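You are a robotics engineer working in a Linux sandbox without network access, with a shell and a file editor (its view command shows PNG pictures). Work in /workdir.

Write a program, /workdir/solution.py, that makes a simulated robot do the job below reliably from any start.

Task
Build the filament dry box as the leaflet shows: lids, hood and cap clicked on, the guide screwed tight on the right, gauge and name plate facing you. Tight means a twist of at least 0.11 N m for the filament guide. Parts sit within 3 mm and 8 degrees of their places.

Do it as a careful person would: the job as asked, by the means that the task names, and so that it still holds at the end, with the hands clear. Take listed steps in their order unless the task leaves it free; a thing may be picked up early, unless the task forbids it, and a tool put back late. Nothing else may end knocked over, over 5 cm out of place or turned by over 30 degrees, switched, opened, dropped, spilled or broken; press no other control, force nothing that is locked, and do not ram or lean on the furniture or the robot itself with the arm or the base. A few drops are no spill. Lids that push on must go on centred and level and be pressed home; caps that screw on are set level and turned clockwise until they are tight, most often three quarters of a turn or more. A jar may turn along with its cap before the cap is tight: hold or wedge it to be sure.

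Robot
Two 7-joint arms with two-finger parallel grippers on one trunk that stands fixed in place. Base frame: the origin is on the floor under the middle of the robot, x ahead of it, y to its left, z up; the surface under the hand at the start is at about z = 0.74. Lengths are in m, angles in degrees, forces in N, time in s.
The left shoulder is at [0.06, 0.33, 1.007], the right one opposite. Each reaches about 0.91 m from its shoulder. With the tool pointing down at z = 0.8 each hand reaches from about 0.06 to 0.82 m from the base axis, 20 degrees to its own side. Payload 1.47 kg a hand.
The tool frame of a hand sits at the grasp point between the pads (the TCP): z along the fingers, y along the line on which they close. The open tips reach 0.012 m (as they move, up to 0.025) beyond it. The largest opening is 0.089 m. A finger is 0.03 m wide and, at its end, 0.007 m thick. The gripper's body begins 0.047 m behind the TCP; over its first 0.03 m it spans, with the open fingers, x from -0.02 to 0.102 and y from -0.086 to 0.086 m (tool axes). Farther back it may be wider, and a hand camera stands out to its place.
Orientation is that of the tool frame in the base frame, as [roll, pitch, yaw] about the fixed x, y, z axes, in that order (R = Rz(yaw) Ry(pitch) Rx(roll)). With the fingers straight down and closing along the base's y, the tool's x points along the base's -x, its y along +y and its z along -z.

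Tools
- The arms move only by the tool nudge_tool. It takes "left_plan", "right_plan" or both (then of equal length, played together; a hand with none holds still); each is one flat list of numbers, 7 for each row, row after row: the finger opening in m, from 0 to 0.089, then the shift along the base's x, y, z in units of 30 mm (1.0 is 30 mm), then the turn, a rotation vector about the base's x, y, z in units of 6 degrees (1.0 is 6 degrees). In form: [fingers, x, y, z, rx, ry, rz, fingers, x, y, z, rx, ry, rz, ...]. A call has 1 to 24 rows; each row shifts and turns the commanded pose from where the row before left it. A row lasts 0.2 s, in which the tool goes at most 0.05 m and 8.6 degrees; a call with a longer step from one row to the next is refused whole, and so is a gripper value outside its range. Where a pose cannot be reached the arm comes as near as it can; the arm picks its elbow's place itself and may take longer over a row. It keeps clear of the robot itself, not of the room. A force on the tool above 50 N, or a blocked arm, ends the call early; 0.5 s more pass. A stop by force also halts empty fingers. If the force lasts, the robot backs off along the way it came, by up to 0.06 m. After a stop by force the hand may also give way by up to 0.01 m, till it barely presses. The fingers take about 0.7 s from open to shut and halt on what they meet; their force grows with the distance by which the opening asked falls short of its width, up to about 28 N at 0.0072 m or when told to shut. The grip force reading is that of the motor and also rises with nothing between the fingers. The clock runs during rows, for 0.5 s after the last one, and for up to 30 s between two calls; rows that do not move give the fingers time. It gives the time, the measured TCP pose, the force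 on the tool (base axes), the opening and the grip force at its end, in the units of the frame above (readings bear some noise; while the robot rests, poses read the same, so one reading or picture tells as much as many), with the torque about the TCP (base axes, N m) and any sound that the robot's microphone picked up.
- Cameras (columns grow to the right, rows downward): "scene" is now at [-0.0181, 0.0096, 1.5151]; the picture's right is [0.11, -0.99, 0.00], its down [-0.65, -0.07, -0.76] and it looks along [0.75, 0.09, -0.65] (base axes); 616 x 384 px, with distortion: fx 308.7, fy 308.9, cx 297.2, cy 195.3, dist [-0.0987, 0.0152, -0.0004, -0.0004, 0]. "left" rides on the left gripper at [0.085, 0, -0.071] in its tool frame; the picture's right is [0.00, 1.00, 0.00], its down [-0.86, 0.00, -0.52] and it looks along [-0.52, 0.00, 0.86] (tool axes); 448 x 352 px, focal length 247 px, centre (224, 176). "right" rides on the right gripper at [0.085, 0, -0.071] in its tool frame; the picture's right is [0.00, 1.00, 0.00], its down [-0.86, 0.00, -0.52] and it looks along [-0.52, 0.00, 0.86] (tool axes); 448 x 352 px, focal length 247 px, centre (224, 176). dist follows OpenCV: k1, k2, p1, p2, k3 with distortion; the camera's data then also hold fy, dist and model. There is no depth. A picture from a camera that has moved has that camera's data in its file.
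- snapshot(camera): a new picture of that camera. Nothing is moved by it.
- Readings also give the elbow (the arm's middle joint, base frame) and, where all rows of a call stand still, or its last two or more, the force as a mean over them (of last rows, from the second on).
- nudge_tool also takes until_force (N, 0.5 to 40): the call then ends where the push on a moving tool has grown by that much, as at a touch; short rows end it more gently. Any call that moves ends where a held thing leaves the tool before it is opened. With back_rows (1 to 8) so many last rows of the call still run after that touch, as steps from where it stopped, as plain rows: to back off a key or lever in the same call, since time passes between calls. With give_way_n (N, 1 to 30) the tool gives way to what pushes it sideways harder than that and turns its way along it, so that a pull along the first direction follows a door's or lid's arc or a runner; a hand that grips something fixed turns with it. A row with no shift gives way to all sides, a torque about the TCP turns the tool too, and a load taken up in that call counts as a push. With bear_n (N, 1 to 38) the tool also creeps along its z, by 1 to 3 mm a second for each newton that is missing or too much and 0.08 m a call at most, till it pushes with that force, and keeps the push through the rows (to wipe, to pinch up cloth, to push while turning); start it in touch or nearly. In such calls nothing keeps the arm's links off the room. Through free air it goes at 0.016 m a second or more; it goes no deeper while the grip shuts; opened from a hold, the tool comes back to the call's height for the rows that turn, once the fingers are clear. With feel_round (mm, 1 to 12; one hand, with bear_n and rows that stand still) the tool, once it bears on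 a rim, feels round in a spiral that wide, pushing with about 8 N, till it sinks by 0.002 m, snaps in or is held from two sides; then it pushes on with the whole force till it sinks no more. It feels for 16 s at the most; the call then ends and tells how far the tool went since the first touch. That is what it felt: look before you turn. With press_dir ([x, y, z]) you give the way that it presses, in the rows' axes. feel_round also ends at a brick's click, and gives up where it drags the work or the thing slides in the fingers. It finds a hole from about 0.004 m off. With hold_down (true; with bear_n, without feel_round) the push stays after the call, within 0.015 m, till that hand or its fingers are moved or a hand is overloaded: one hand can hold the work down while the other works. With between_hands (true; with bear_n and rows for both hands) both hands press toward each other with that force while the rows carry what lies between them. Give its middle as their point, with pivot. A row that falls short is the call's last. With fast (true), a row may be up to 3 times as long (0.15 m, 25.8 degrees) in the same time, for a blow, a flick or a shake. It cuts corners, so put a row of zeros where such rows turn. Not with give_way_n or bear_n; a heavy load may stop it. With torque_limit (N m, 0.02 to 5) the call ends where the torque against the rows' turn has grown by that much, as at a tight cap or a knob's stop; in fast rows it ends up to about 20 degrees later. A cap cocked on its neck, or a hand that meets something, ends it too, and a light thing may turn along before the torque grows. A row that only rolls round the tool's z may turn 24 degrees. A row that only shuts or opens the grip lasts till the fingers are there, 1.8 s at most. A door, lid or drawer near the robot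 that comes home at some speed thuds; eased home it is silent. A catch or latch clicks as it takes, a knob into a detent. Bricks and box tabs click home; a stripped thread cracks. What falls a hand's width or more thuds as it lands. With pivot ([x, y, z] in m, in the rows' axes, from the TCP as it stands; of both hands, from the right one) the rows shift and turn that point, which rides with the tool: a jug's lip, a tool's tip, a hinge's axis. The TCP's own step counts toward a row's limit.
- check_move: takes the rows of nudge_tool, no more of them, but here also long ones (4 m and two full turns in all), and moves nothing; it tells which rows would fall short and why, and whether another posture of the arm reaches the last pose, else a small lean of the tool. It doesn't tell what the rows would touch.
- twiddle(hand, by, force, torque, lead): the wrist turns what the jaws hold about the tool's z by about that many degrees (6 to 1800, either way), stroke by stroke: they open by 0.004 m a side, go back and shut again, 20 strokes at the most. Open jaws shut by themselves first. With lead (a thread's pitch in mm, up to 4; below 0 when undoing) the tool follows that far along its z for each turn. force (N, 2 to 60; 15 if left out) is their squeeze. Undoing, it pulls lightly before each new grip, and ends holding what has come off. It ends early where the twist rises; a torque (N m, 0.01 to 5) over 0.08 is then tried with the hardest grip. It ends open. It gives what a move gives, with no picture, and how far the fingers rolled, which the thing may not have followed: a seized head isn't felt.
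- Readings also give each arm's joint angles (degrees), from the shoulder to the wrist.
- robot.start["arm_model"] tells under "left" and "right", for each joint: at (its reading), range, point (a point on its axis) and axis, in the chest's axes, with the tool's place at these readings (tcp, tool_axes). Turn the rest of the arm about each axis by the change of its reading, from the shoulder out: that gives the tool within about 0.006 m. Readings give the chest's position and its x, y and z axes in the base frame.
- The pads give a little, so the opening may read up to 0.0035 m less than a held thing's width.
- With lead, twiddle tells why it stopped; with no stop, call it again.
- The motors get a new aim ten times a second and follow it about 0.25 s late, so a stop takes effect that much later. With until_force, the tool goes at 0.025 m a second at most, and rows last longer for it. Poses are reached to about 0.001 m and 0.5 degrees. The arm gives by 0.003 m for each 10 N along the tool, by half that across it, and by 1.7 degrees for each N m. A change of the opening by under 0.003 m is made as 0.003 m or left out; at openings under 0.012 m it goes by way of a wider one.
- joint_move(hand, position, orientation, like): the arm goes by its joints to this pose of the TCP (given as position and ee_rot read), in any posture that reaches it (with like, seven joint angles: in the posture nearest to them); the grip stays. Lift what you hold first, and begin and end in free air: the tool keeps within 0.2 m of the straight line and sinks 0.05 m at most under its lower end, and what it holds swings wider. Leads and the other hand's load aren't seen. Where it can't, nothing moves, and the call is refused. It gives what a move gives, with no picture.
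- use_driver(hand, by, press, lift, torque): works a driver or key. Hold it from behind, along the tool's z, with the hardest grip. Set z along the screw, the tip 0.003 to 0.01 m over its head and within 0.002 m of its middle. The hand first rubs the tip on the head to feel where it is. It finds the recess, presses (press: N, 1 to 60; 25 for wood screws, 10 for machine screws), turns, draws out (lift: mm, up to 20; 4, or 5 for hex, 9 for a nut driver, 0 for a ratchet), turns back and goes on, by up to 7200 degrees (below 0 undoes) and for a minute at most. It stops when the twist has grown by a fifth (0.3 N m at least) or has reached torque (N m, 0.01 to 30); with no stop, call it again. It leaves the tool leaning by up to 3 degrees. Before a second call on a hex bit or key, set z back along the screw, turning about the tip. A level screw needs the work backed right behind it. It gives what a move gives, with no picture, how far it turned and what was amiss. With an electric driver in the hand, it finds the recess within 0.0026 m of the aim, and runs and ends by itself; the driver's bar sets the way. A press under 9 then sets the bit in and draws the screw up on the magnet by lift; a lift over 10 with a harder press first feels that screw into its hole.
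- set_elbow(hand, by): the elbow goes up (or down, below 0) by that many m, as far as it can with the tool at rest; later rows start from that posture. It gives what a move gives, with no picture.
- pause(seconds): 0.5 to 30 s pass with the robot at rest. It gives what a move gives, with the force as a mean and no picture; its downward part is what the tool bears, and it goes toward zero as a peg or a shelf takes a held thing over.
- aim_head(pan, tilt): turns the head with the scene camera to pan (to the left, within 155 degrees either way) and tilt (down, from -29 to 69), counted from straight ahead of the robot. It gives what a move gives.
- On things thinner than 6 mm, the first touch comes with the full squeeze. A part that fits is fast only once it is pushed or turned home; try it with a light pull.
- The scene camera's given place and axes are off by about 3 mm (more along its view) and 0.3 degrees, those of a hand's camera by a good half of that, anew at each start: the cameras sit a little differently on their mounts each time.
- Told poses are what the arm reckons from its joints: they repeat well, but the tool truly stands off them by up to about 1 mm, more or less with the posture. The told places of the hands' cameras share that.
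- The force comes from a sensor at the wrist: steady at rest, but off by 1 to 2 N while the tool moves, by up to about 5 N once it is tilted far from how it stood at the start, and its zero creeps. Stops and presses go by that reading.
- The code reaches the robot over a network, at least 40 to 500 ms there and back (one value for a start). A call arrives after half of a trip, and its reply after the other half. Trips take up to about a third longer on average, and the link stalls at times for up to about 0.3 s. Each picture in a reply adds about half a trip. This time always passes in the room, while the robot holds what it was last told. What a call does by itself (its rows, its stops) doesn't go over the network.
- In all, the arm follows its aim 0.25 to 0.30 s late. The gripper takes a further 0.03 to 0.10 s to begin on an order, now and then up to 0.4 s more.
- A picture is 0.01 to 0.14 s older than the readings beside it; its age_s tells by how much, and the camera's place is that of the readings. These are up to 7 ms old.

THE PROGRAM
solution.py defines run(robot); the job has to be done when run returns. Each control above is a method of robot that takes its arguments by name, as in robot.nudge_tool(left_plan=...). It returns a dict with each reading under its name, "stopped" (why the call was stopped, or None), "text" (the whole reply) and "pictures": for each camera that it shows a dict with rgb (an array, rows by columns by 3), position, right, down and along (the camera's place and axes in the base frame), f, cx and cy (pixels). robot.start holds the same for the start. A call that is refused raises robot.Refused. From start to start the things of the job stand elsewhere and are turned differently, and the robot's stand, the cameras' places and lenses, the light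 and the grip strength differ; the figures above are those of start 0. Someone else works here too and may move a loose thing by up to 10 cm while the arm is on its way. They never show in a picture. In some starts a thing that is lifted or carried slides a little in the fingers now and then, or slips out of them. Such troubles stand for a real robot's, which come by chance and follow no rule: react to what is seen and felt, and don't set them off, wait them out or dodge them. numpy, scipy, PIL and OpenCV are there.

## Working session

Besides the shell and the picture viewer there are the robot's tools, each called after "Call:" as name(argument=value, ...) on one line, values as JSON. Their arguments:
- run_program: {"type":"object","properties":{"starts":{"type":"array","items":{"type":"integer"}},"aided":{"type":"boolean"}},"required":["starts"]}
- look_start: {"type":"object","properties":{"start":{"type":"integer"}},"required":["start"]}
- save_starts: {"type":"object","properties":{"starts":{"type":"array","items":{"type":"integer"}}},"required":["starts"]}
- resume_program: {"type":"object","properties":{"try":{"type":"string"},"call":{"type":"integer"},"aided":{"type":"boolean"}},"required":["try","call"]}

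Start 0 reads:
time_s: 0.0
left_position: [0.4412, 0.2852, 1.0446]
left_ee_rot: [180.0, 0.0, -180.0]
left_force: [0.0, 0.0, 0.0]
left_torque: [0.0, 0.0, 0.0]
left_finger_gap: 0.0887
left_finger_force: 0.1
left_joint angles: [69.8, -32.2, -49.5, 121.7, -24.2, 81.3, -151.1]
left_elbow: [0.0531, 0.4629, 1.273]
right_position: [0.4463, -0.1221, 1.0376]
right_ee_rot: [-180.0, 0.0, -180.0]
right_force: [0.0, 0.0, 0.0]
right_torque: [0.0, 0.0, 0.0]
right_finger_gap: 0.0887
right_finger_force: 0.0
right_joint angles: [42.7, -8.1, -13.4, 113.9, -2.0, 74.0, -150.1]
right_elbow: [0.0749, -0.3332, 1.304]
chest position: [-0.0001, 0.0, 1.007]
chest axes: [[1.0, 0.0, 0.0], [0.0, 1.0, 0.0], [0.0, 0.0, 1.0]]
head pan, tilt: [6.6, 40.9]
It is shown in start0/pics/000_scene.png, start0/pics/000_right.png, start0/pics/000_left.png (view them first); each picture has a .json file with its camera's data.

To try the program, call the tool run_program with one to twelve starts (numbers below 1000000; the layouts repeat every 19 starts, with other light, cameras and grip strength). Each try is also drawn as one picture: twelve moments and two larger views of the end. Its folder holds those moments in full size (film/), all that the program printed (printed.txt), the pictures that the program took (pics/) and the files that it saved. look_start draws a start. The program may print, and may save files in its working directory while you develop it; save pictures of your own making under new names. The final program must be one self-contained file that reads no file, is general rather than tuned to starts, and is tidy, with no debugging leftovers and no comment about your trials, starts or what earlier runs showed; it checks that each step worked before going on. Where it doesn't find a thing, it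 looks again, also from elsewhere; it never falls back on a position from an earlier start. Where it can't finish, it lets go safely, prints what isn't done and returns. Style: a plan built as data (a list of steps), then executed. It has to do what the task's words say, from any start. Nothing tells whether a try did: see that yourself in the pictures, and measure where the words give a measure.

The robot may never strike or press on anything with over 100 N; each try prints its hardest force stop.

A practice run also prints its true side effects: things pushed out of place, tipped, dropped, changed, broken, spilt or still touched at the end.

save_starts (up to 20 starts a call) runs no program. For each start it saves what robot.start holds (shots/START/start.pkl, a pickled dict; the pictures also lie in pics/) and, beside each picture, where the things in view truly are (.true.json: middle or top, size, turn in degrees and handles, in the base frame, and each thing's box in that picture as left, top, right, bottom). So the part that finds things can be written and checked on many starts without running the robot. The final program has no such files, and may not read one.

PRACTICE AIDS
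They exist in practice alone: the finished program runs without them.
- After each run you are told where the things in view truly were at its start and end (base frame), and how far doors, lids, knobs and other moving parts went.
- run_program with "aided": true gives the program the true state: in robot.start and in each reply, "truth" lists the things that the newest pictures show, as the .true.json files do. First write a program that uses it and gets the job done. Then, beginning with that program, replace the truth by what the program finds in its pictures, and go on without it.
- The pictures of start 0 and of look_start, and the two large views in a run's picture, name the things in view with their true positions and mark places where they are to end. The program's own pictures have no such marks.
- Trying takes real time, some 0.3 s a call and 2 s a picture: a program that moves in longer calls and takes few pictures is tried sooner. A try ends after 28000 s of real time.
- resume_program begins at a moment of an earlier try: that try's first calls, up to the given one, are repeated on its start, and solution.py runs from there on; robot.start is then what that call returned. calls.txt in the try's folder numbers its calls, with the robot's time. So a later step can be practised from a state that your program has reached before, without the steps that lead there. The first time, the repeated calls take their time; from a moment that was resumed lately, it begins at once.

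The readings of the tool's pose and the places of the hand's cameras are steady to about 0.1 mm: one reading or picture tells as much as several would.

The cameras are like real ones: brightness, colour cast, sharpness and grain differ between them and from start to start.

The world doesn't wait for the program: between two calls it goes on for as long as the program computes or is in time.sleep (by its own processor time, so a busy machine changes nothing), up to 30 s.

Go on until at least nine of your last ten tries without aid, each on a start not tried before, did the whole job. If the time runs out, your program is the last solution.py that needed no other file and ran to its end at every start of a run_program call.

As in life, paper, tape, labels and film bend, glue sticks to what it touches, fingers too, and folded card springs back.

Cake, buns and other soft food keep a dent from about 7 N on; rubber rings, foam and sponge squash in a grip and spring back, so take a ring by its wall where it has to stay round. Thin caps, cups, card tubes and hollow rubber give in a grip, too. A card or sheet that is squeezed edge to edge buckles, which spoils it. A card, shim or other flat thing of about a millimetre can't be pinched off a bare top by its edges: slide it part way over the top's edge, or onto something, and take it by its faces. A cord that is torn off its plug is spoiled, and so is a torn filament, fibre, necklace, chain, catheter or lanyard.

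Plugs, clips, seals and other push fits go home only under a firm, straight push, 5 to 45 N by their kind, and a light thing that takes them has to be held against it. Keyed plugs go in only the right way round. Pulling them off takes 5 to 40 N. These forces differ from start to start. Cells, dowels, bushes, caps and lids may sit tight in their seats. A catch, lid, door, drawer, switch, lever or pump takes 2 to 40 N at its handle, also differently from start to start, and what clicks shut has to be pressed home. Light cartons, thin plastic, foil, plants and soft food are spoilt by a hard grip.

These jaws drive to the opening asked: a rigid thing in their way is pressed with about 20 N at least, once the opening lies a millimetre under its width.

```bash
cd /workdir && ls -laR . | head -50 && for f in start0/pics/*.json; do echo $f; cat $f; echo; done; nproc; free -g; python3 -c "import cv2, numpy, scipy; print(cv2.__version__, numpy.__version__, scipy.__version__)"
```

```text
.:
total 16
drwxr-xr-x  4 agent agent 4096 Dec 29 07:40 .
drwxr-xr-x 22 root  root  4096 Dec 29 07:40 ..
drwxr-xr-x  2 agent agent 4096 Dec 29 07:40 pics
drwxr-xr-x  3 agent agent 4096 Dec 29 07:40 start0

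./pics:
total 8
drwxr-xr-x 2 agent agent 4096 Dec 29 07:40 .
drwxr-xr-x 4 agent agent 4096 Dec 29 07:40 ..

./start0:
total 12
drwxr-xr-x 3 agent agent 4096 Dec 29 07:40 .
drwxr-xr-x 4 agent agent 4096 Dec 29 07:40 ..
drwxr-xr-x 2 agent agent 4096 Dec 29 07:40 pics

./start0/pics:
total 912
drwxr-xr-x 2 agent agent   4096 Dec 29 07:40 .
drwxr-xr-x 3 agent agent   4096 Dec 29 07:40 ..
-rw-r--r-- 1 agent agent    196 Jan  1  1970 000_left.json
-rw-r--r-- 1 agent agent 255190 Jan  1  1970 000_left.png
-rw-r--r-- 1 agent agent    194 Jan  1  1970 000_right.json
-rw-r--r-- 1 agent agent 247790 Jan  1  1970 000_right.png
-rw-r--r-- 1 agent agent    279 Jan  1  1970 000_scene.json
-rw-r--r-- 1 agent agent 405279 Jan  1  1970 000_scene.png
start0/pics/000_left.json
{"position": [0.3569, 0.2856, 1.1148], "right": [0.0002, 1.0, -0.0032], "down": [0.8555, 0.0015, 0.5179], "along": [0.5179, -0.0028, -0.8555], "f": 246.8, "cx": 224.0, "cy": 176.0, "age_s": 0.043}
start0/pics/000_right.json
{"position": [0.3607, -0.1218, 1.109], "right": [0.0008, 1.0, -0.0034], "down": [0.8554, 0.0011, 0.518], "along": [0.518, -0.0033, -0.8554], "f": 246.8, "cx": 224.0, "cy": 176.0, "age_s": 0.024}
start0/pics/000_scene.json
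{"position": [-0.0181, 0.0096, 1.5151], "right": [0.1141, -0.9935, 0.0], "down": [-0.6502, -0.0747, -0.7561], "along": [0.7512, 0.0863, -0.6544], "f": 308.7, "cx": 297.2, "cy": 195.3, "fy": 308.9, "dist": [-0.0987, 0.0152, -0.0004, -0.0004, 0], "model": "radial", "age_s": 0.028}
2
               total        used        free      shared  buff/cache   available
Mem:               3           0           3           0           0           3
Swap:              0           0           0
4.12.0 2.3.5 1.16.1
```

View /workdir/start0/pics/000_scene.png

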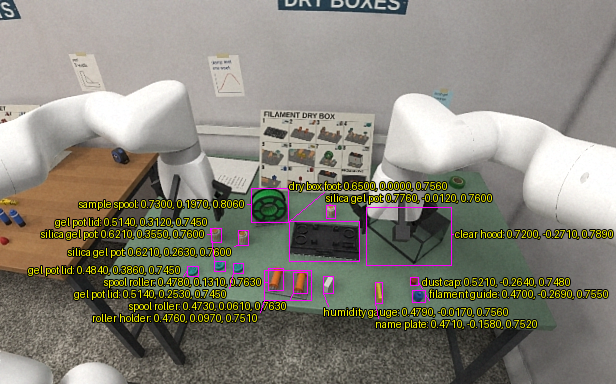

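View /workdir/start0/pics/000_right.png

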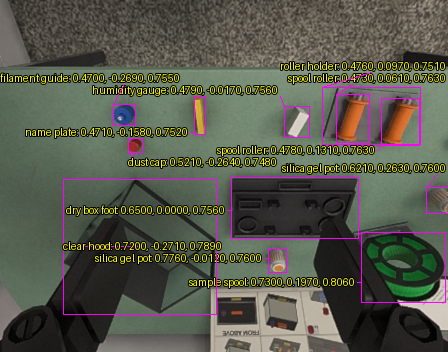

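View /workdir/start0/pics/000_left.png

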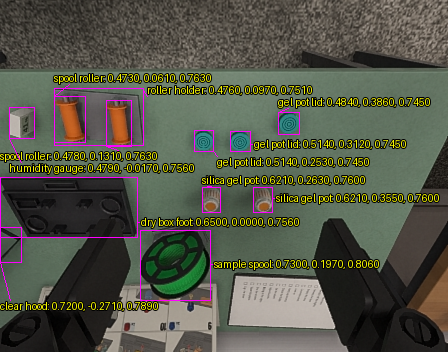

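Call:
save_starts(starts=[0,1,2,3,4,5,6,7,8,9,10,11,12,13,14,15,16,17,18])

```text
shots/0: start.pkl, pics/000_scene.true.json, pics/000_right.true.json, pics/000_left.true.json
shots/1: start.pkl, pics/000_scene.true.json, pics/000_right.true.json, pics/000_left.true.json
shots/2: start.pkl, pics/000_scene.true.json, pics/000_right.true.json, pics/000_left.true.json
shots/3: start.pkl, pics/000_scene.true.json, pics/000_right.true.json, pics/000_left.true.json
shots/4: start.pkl, pics/000_scene.true.json, pics/000_right.true.json, pics/000_left.true.json
shots/5: start.pkl, pics/000_scene.true.json, pics/000_right.true.json, pics/000_left.true.json
shots/6: start.pkl, pics/000_scene.true.json, pics/000_right.true.json, pics/000_left.true.json
shots/7: start.pkl, pics/000_scene.true.json, pics/000_right.true.json, pics/000_left.true.json
shots/8: start.pkl, pics/000_scene.true.json, pics/000_right.true.json, pics/000_left.true.json
shots/9: start.pkl, pics/000_scene.true.json, pics/000_right.true.json, pics/000_left.true.json
shots/10: start.pkl, pics/000_scene.true.json, pics/000_right.true.json, pics/000_left.true.json
shots/11: start.pkl, pics/000_scene.true.json, pics/000_right.true.json, pics/000_left.true.json
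shots/12: start.pkl, pics/000_scene.true.json, pics/000_right.true.json, pics/000_left.true.json
shots/13: start.pkl, pics/000_scene.true.json, pics/000_right.true.json, pics/000_left.true.json
shots/14: start.pkl, pics/000_scene.true.json, pics/000_right.true.json, pics/000_left.true.json
shots/15: start.pkl, pics/000_scene.true.json, pics/000_right.true.json, pics/000_left.true.json
shots/16: start.pkl, pics/000_scene.true.json, pics/000_right.true.json, pics/000_left.true.json
shots/17: start.pkl, pics/000_scene.true.json, pics/000_right.true.json, pics/000_left.true.json
shots/18: start.pkl, pics/000_scene.true.json, pics/000_right.true.json, pics/000_left.true.json
```

```bash
cd /workdir && ls shots/0 shots/0/pics && cat shots/0/pics/000_scene.true.json && python3 -c "
import pickle
d=pickle.load(open('shots/0/start.pkl','rb'))
for k,v in d.items():
    if k=='pictures':
        for c,p in v.items(): print(c,{a:(b if a!='rgb' else b.shape) for a,b in p.items()})
    else: print(k,':',v)
"
```

```text
shots/0:
pics
start.pkl

shots/0/pics:
000_left.json
000_left.png
000_left.true.json
000_right.json
000_right.png
000_right.true.json
000_scene.json
000_scene.png
000_scene.true.json
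{"time_s": 0.0, "things": [{"name": "spool roller", "centre": [0.478, 0.131, 0.763], "size": [0.028, 0.028, 0.068], "yaw": -95.0, "tilt": 90, "foot_top_z": [0.746, 0.779], "box": [268, 268, 283, 290]}, {"name": "spool roller", "centre": [0.473, 0.061, 0.763], "size": [0.028, 0.028, 0.068], "yaw": -95.0, "tilt": 90, "foot_top_z": [0.746, 0.779], "box": [293, 272, 307, 293]}, {"name": "silica gel pot", "centre": [0.621, 0.263, 0.76], "size": [0.03, 0.03, 0.04], "yaw": 141.0, "tilt": 0, "foot_top_z": [0.74, 0.78], "box": [238, 230, 248, 245]}, {"name": "silica gel pot", "centre": [0.621, 0.355, 0.76], "size": [0.03, 0.03, 0.04], "yaw": 167.0, "tilt": 0, "foot_top_z": [0.74, 0.78], "box": [211, 228, 221, 242]}, {"name": "silica gel pot", "centre": [0.776, -0.012, 0.76], "size": [0.03, 0.03, 0.04], "yaw": 50.0, "tilt": 0, "foot_top_z": [0.74, 0.78], "box": [326, 205, 335, 218]}, {"name": "humidity gauge", "centre": [0.479, -0.017, 0.756], "size": [0.034, 0.014, 0.032], "yaw": 158.0, "tilt": 0, "foot_top_z": [0.74, 0.772], "box": [323, 276, 333, 293]}, {"name": "name plate", "centre": [0.471, -0.158, 0.752], "size": [0.05, 0.008, 0.024], "yaw": 4.0, "tilt": 0, "foot_top_z": [0.74, 0.764], "box": [375, 282, 382, 303]}, {"name": "sample spool", "centre": [0.73, 0.197, 0.806], "size": [0.12, 0.12, 0.044], "yaw": -74.0, "tilt": 90, "foot_top_z": [0.746, 0.866], "box": [251, 188, 288, 222]}, {"name": "gel pot lid", "centre": [0.514, 0.253, 0.745], "size": [0.031, 0.031, 0.011], "yaw": -49.0, "tilt": 0, "foot_top_z": [0.74, 0.751], "box": [233, 263, 243, 273]}, {"name": "gel pot lid", "centre": [0.514, 0.312, 0.745], "size": [0.031, 0.031, 0.011], "yaw": -88.0, "tilt": 0, "foot_top_z": [0.74, 0.751], "box": [214, 261, 225, 271]}, {"name": "gel pot lid", "centre": [0.484, 0.386, 0.745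], "size": [0.031, 0.031, 0.011], "yaw": -168.0, "tilt": 0, "foot_top_z": [0.74, 0.751], "box": [187, 266, 198, 276]}, {"name": "clear hood", "centre": [0.72, -0.271, 0.789], "size": [0.202, 0.098, 0.172], "yaw": 43.0, "tilt": 90, "foot_top_z": [0.74, 0.838], "box": [366, 207, 451, 265]}, {"name": "filament guide", "centre": [0.47, -0.269, 0.755], "size": [0.026, 0.026, 0.03], "yaw": -162.0, "tilt": 0, "foot_top_z": [0.74, 0.77], "box": [412, 290, 425, 302]}, {"name": "dust cap", "centre": [0.521, -0.264, 0.748], "size": [0.018, 0.018, 0.016], "yaw": -90.0, "tilt": 0, "foot_top_z": [0.74, 0.756], "box": [410, 277, 418, 285]}, {"name": "roller holder", "centre": [0.476, 0.097, 0.751], "size": [0.12, 0.076, 0.023], "yaw": -95.0, "tilt": 0, "foot_top_z": [0.74, 0.763], "box": [264, 270, 311, 300]}, {"name": "dry box foot", "centre": [0.65, 0.0, 0.756], "size": [0.216, 0.132, 0.032], "yaw": -90.0, "tilt": 0, "foot_top_z": [0.74, 0.772], "box": [289, 221, 359, 261]}]}stopped : None
text : time_s: 0.0
left_position: [0.4412, 0.2852, 1.0446]
left_ee_rot: [180.0, 0.0, -180.0]
left_force: [0.0, 0.0, 0.0]
left_torque: [0.0, 0.0, 0.0]
left_finger_gap: 0.0887
left_finger_force: 0.1
left_joint angles: [69.8, -32.2, -49.5, 121.7, -24.2, 81.3, -151.1]
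left_elbow: [0.0531, 0.4629, 1.273]
right_position: [0.4463, -0.1221, 1.0376]
right_ee_rot: [-180.0, 0.0, -180.0]
right_force: [0.0, 0.0, 0.0]
right_torque: [0.0, 0.0, 0.0]
right_finger_gap: 0.0887
right_finger_force: 0.0
right_joint angles: [42.7, -8.1, -13.4, 113.9, -2.0, 74.0, -150.1]
right_elbow: [0.0749, -0.3332, 1.304]
chest position: [-0.0001, 0.0, 1.007]
chest axes: [[1.0, 0.0, 0.0], [0.0, 1.0, 0.0], [0.0, 0.0, 1.0]]
head pan, tilt: [6.6, 40.9]
time_s : 0.0
left_position : [0.4412, 0.2852, 1.0446]
left_ee_rot : [180.0, 0.0, -180.0]
left_force : [0.0, 0.0, 0.0]
left_torque : [0.0, 0.0, 0.0]
left_finger_gap : 0.0887
left_finger_force : 0.1
left_joint angles : [69.8, -32.2, -49.5, 121.7, -24.2, 81.3, -151.1]
left_elbow : [0.0531, 0.4629, 1.273]
right_position : [0.4463, -0.1221, 1.0376]
right_ee_rot : [-180.0, 0.0, -180.0]
right_force : [0.0, 0.0, 0.0]
right_torque : [0.0, 0.0, 0.0]
right_finger_gap : 0.0887
right_finger_force : 0.0
right_joint angles : [42.7, -8.1, -13.4, 113.9, -2.0, 74.0, -150.1]
right_elbow : [0.0749, -0.3332, 1.304]
chest position : [-0.0001, 0.0, 1.007]
chest axes : [[1.0, 0.0, 0.0], [0.0, 1.0, 0.0], [0.0, 0.0, 1.0]]
head pan, tilt : [6.6, 40.9]
scene {'position': array([-0.0181,  0.0096,  1.5151]), 'right': array([ 0.1141, -0.9935,  0.    ]), 'down': array([-0.6502, -0.0747, -0.7561]), 'along': array([ 0.7512,  0.0863, -0.6544]), 'f': 308.7, 'cx': 297.2, 'cy': 195.3, 'fy': 308.9, 'dist': array([-0.0987,  0.0152, -0.0004, -0.0004,  0.    ]), 'model': 'radial', 'age_s': 0.028, 'rgb': (384, 616, 3)}
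right {'position': array([ 0.3607, -0.1218,  1.109 ]), 'right': array([ 8.0e-04,  1.0e+00, -3.4e-03]), 'down': array([0.8554, 0.0011, 0.518 ]), 'along': array([ 0.518 , -0.0033, -0.8554]), 'f': 246.8, 'cx': 224.0, 'cy': 176.0, 'age_s': 0.024, 'rgb': (352, 448, 3)}
left {'position': array([0.3569, 0.2856, 1.1148]), 'right': array([ 2.0e-04,  1.0e+00, -3.2e-03]), 'down': array([0.8555, 0.0015, 0.5179]), 'along': array([ 0.5179, -0.0028, -0.8555]), 'f': 246.8, 'cx': 224.0, 'cy': 176.0, 'age_s': 0.043, 'rgb': (352, 448, 3)}
arm_model : {'left': {'at': [69.76, -32.15, -49.48, 121.7, -24.16, 81.31, -151.1], 'range': [[-175.0, 175.0], [-116.0, 118.0], [-175.0, 175.0], [-3.0, 181.0], [-175.0, 175.0], [-95.0, 178.0], [-175.0, 175.0]], 'point': [[0.06, 0.33, 0.0], [0.06, 0.33, 0.0], [0.0061, 0.4763, 0.2481], [0.0535, 0.463, 0.2662], [0.3746, 0.322, 0.2845], [0.3746, 0.322, 0.2845], [0.4412, 0.2853, 0.1875]], 'axis': [[0.0, 0.0, -1.0], [0.9382, 0.346, 0.0], [0.1841, -0.4993, -0.8466], [0.3869, 0.8286, -0.4046], [-0.8655, 0.4777, 0.1507], [0.4832, 0.8755, 0.0], [-0.0004, 0.0002, 1.0]], 'slides': [False, False, False, False, False, False, False], 'tcp': [0.4412, 0.2852, 0.0377], 'tool_axes': [[-1.0, -0.0001, -0.0004], [-0.0001, 1.0, -0.0002], [0.0004, -0.0002, -1.0]]}, 'right': {'at': [42.7, -8.08, -13.44, 113.87, -2.0, 74.0, -150.05], 'range': [[-175.0, 175.0], [-116.0, 118.0], [-175.0, 175.0], [-3.0, 181.0], [-175.0, 175.0], [-95.0, 178.0], [-175.0, 175.0]], 'point': [[0.06, -0.33, 0.0], [0.06, -0.33, 0.0], [0.0297, -0.3579, 0.2901], [0.0752, -0.3326, 0.2973], [0.3803, -0.16, 0.2773], [0.3803, -0.16, 0.2773], [0.4462, -0.1222, 0.1803]], 'axis': [[0.0, 0.0, 1.0], [-0.6781, 0.7349, 0.0], [-0.1033, -0.0954, 0.9901], [-0.4905, 0.8709, 0.0327], [0.8331, 0.4795, -0.2756], [-0.4991, 0.8665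, -0.0009], [0.0004, -0.0008, -1.0]], 'slides': [False, False, False, False, False, False, False], 'tcp': [0.4463, -0.1223, 0.0305], 'tool_axes': [[-1.0, 0.0001, -0.0004], [0.0001, 1.0, -0.0008], [0.0004, -0.0008, -1.0]]}}
```

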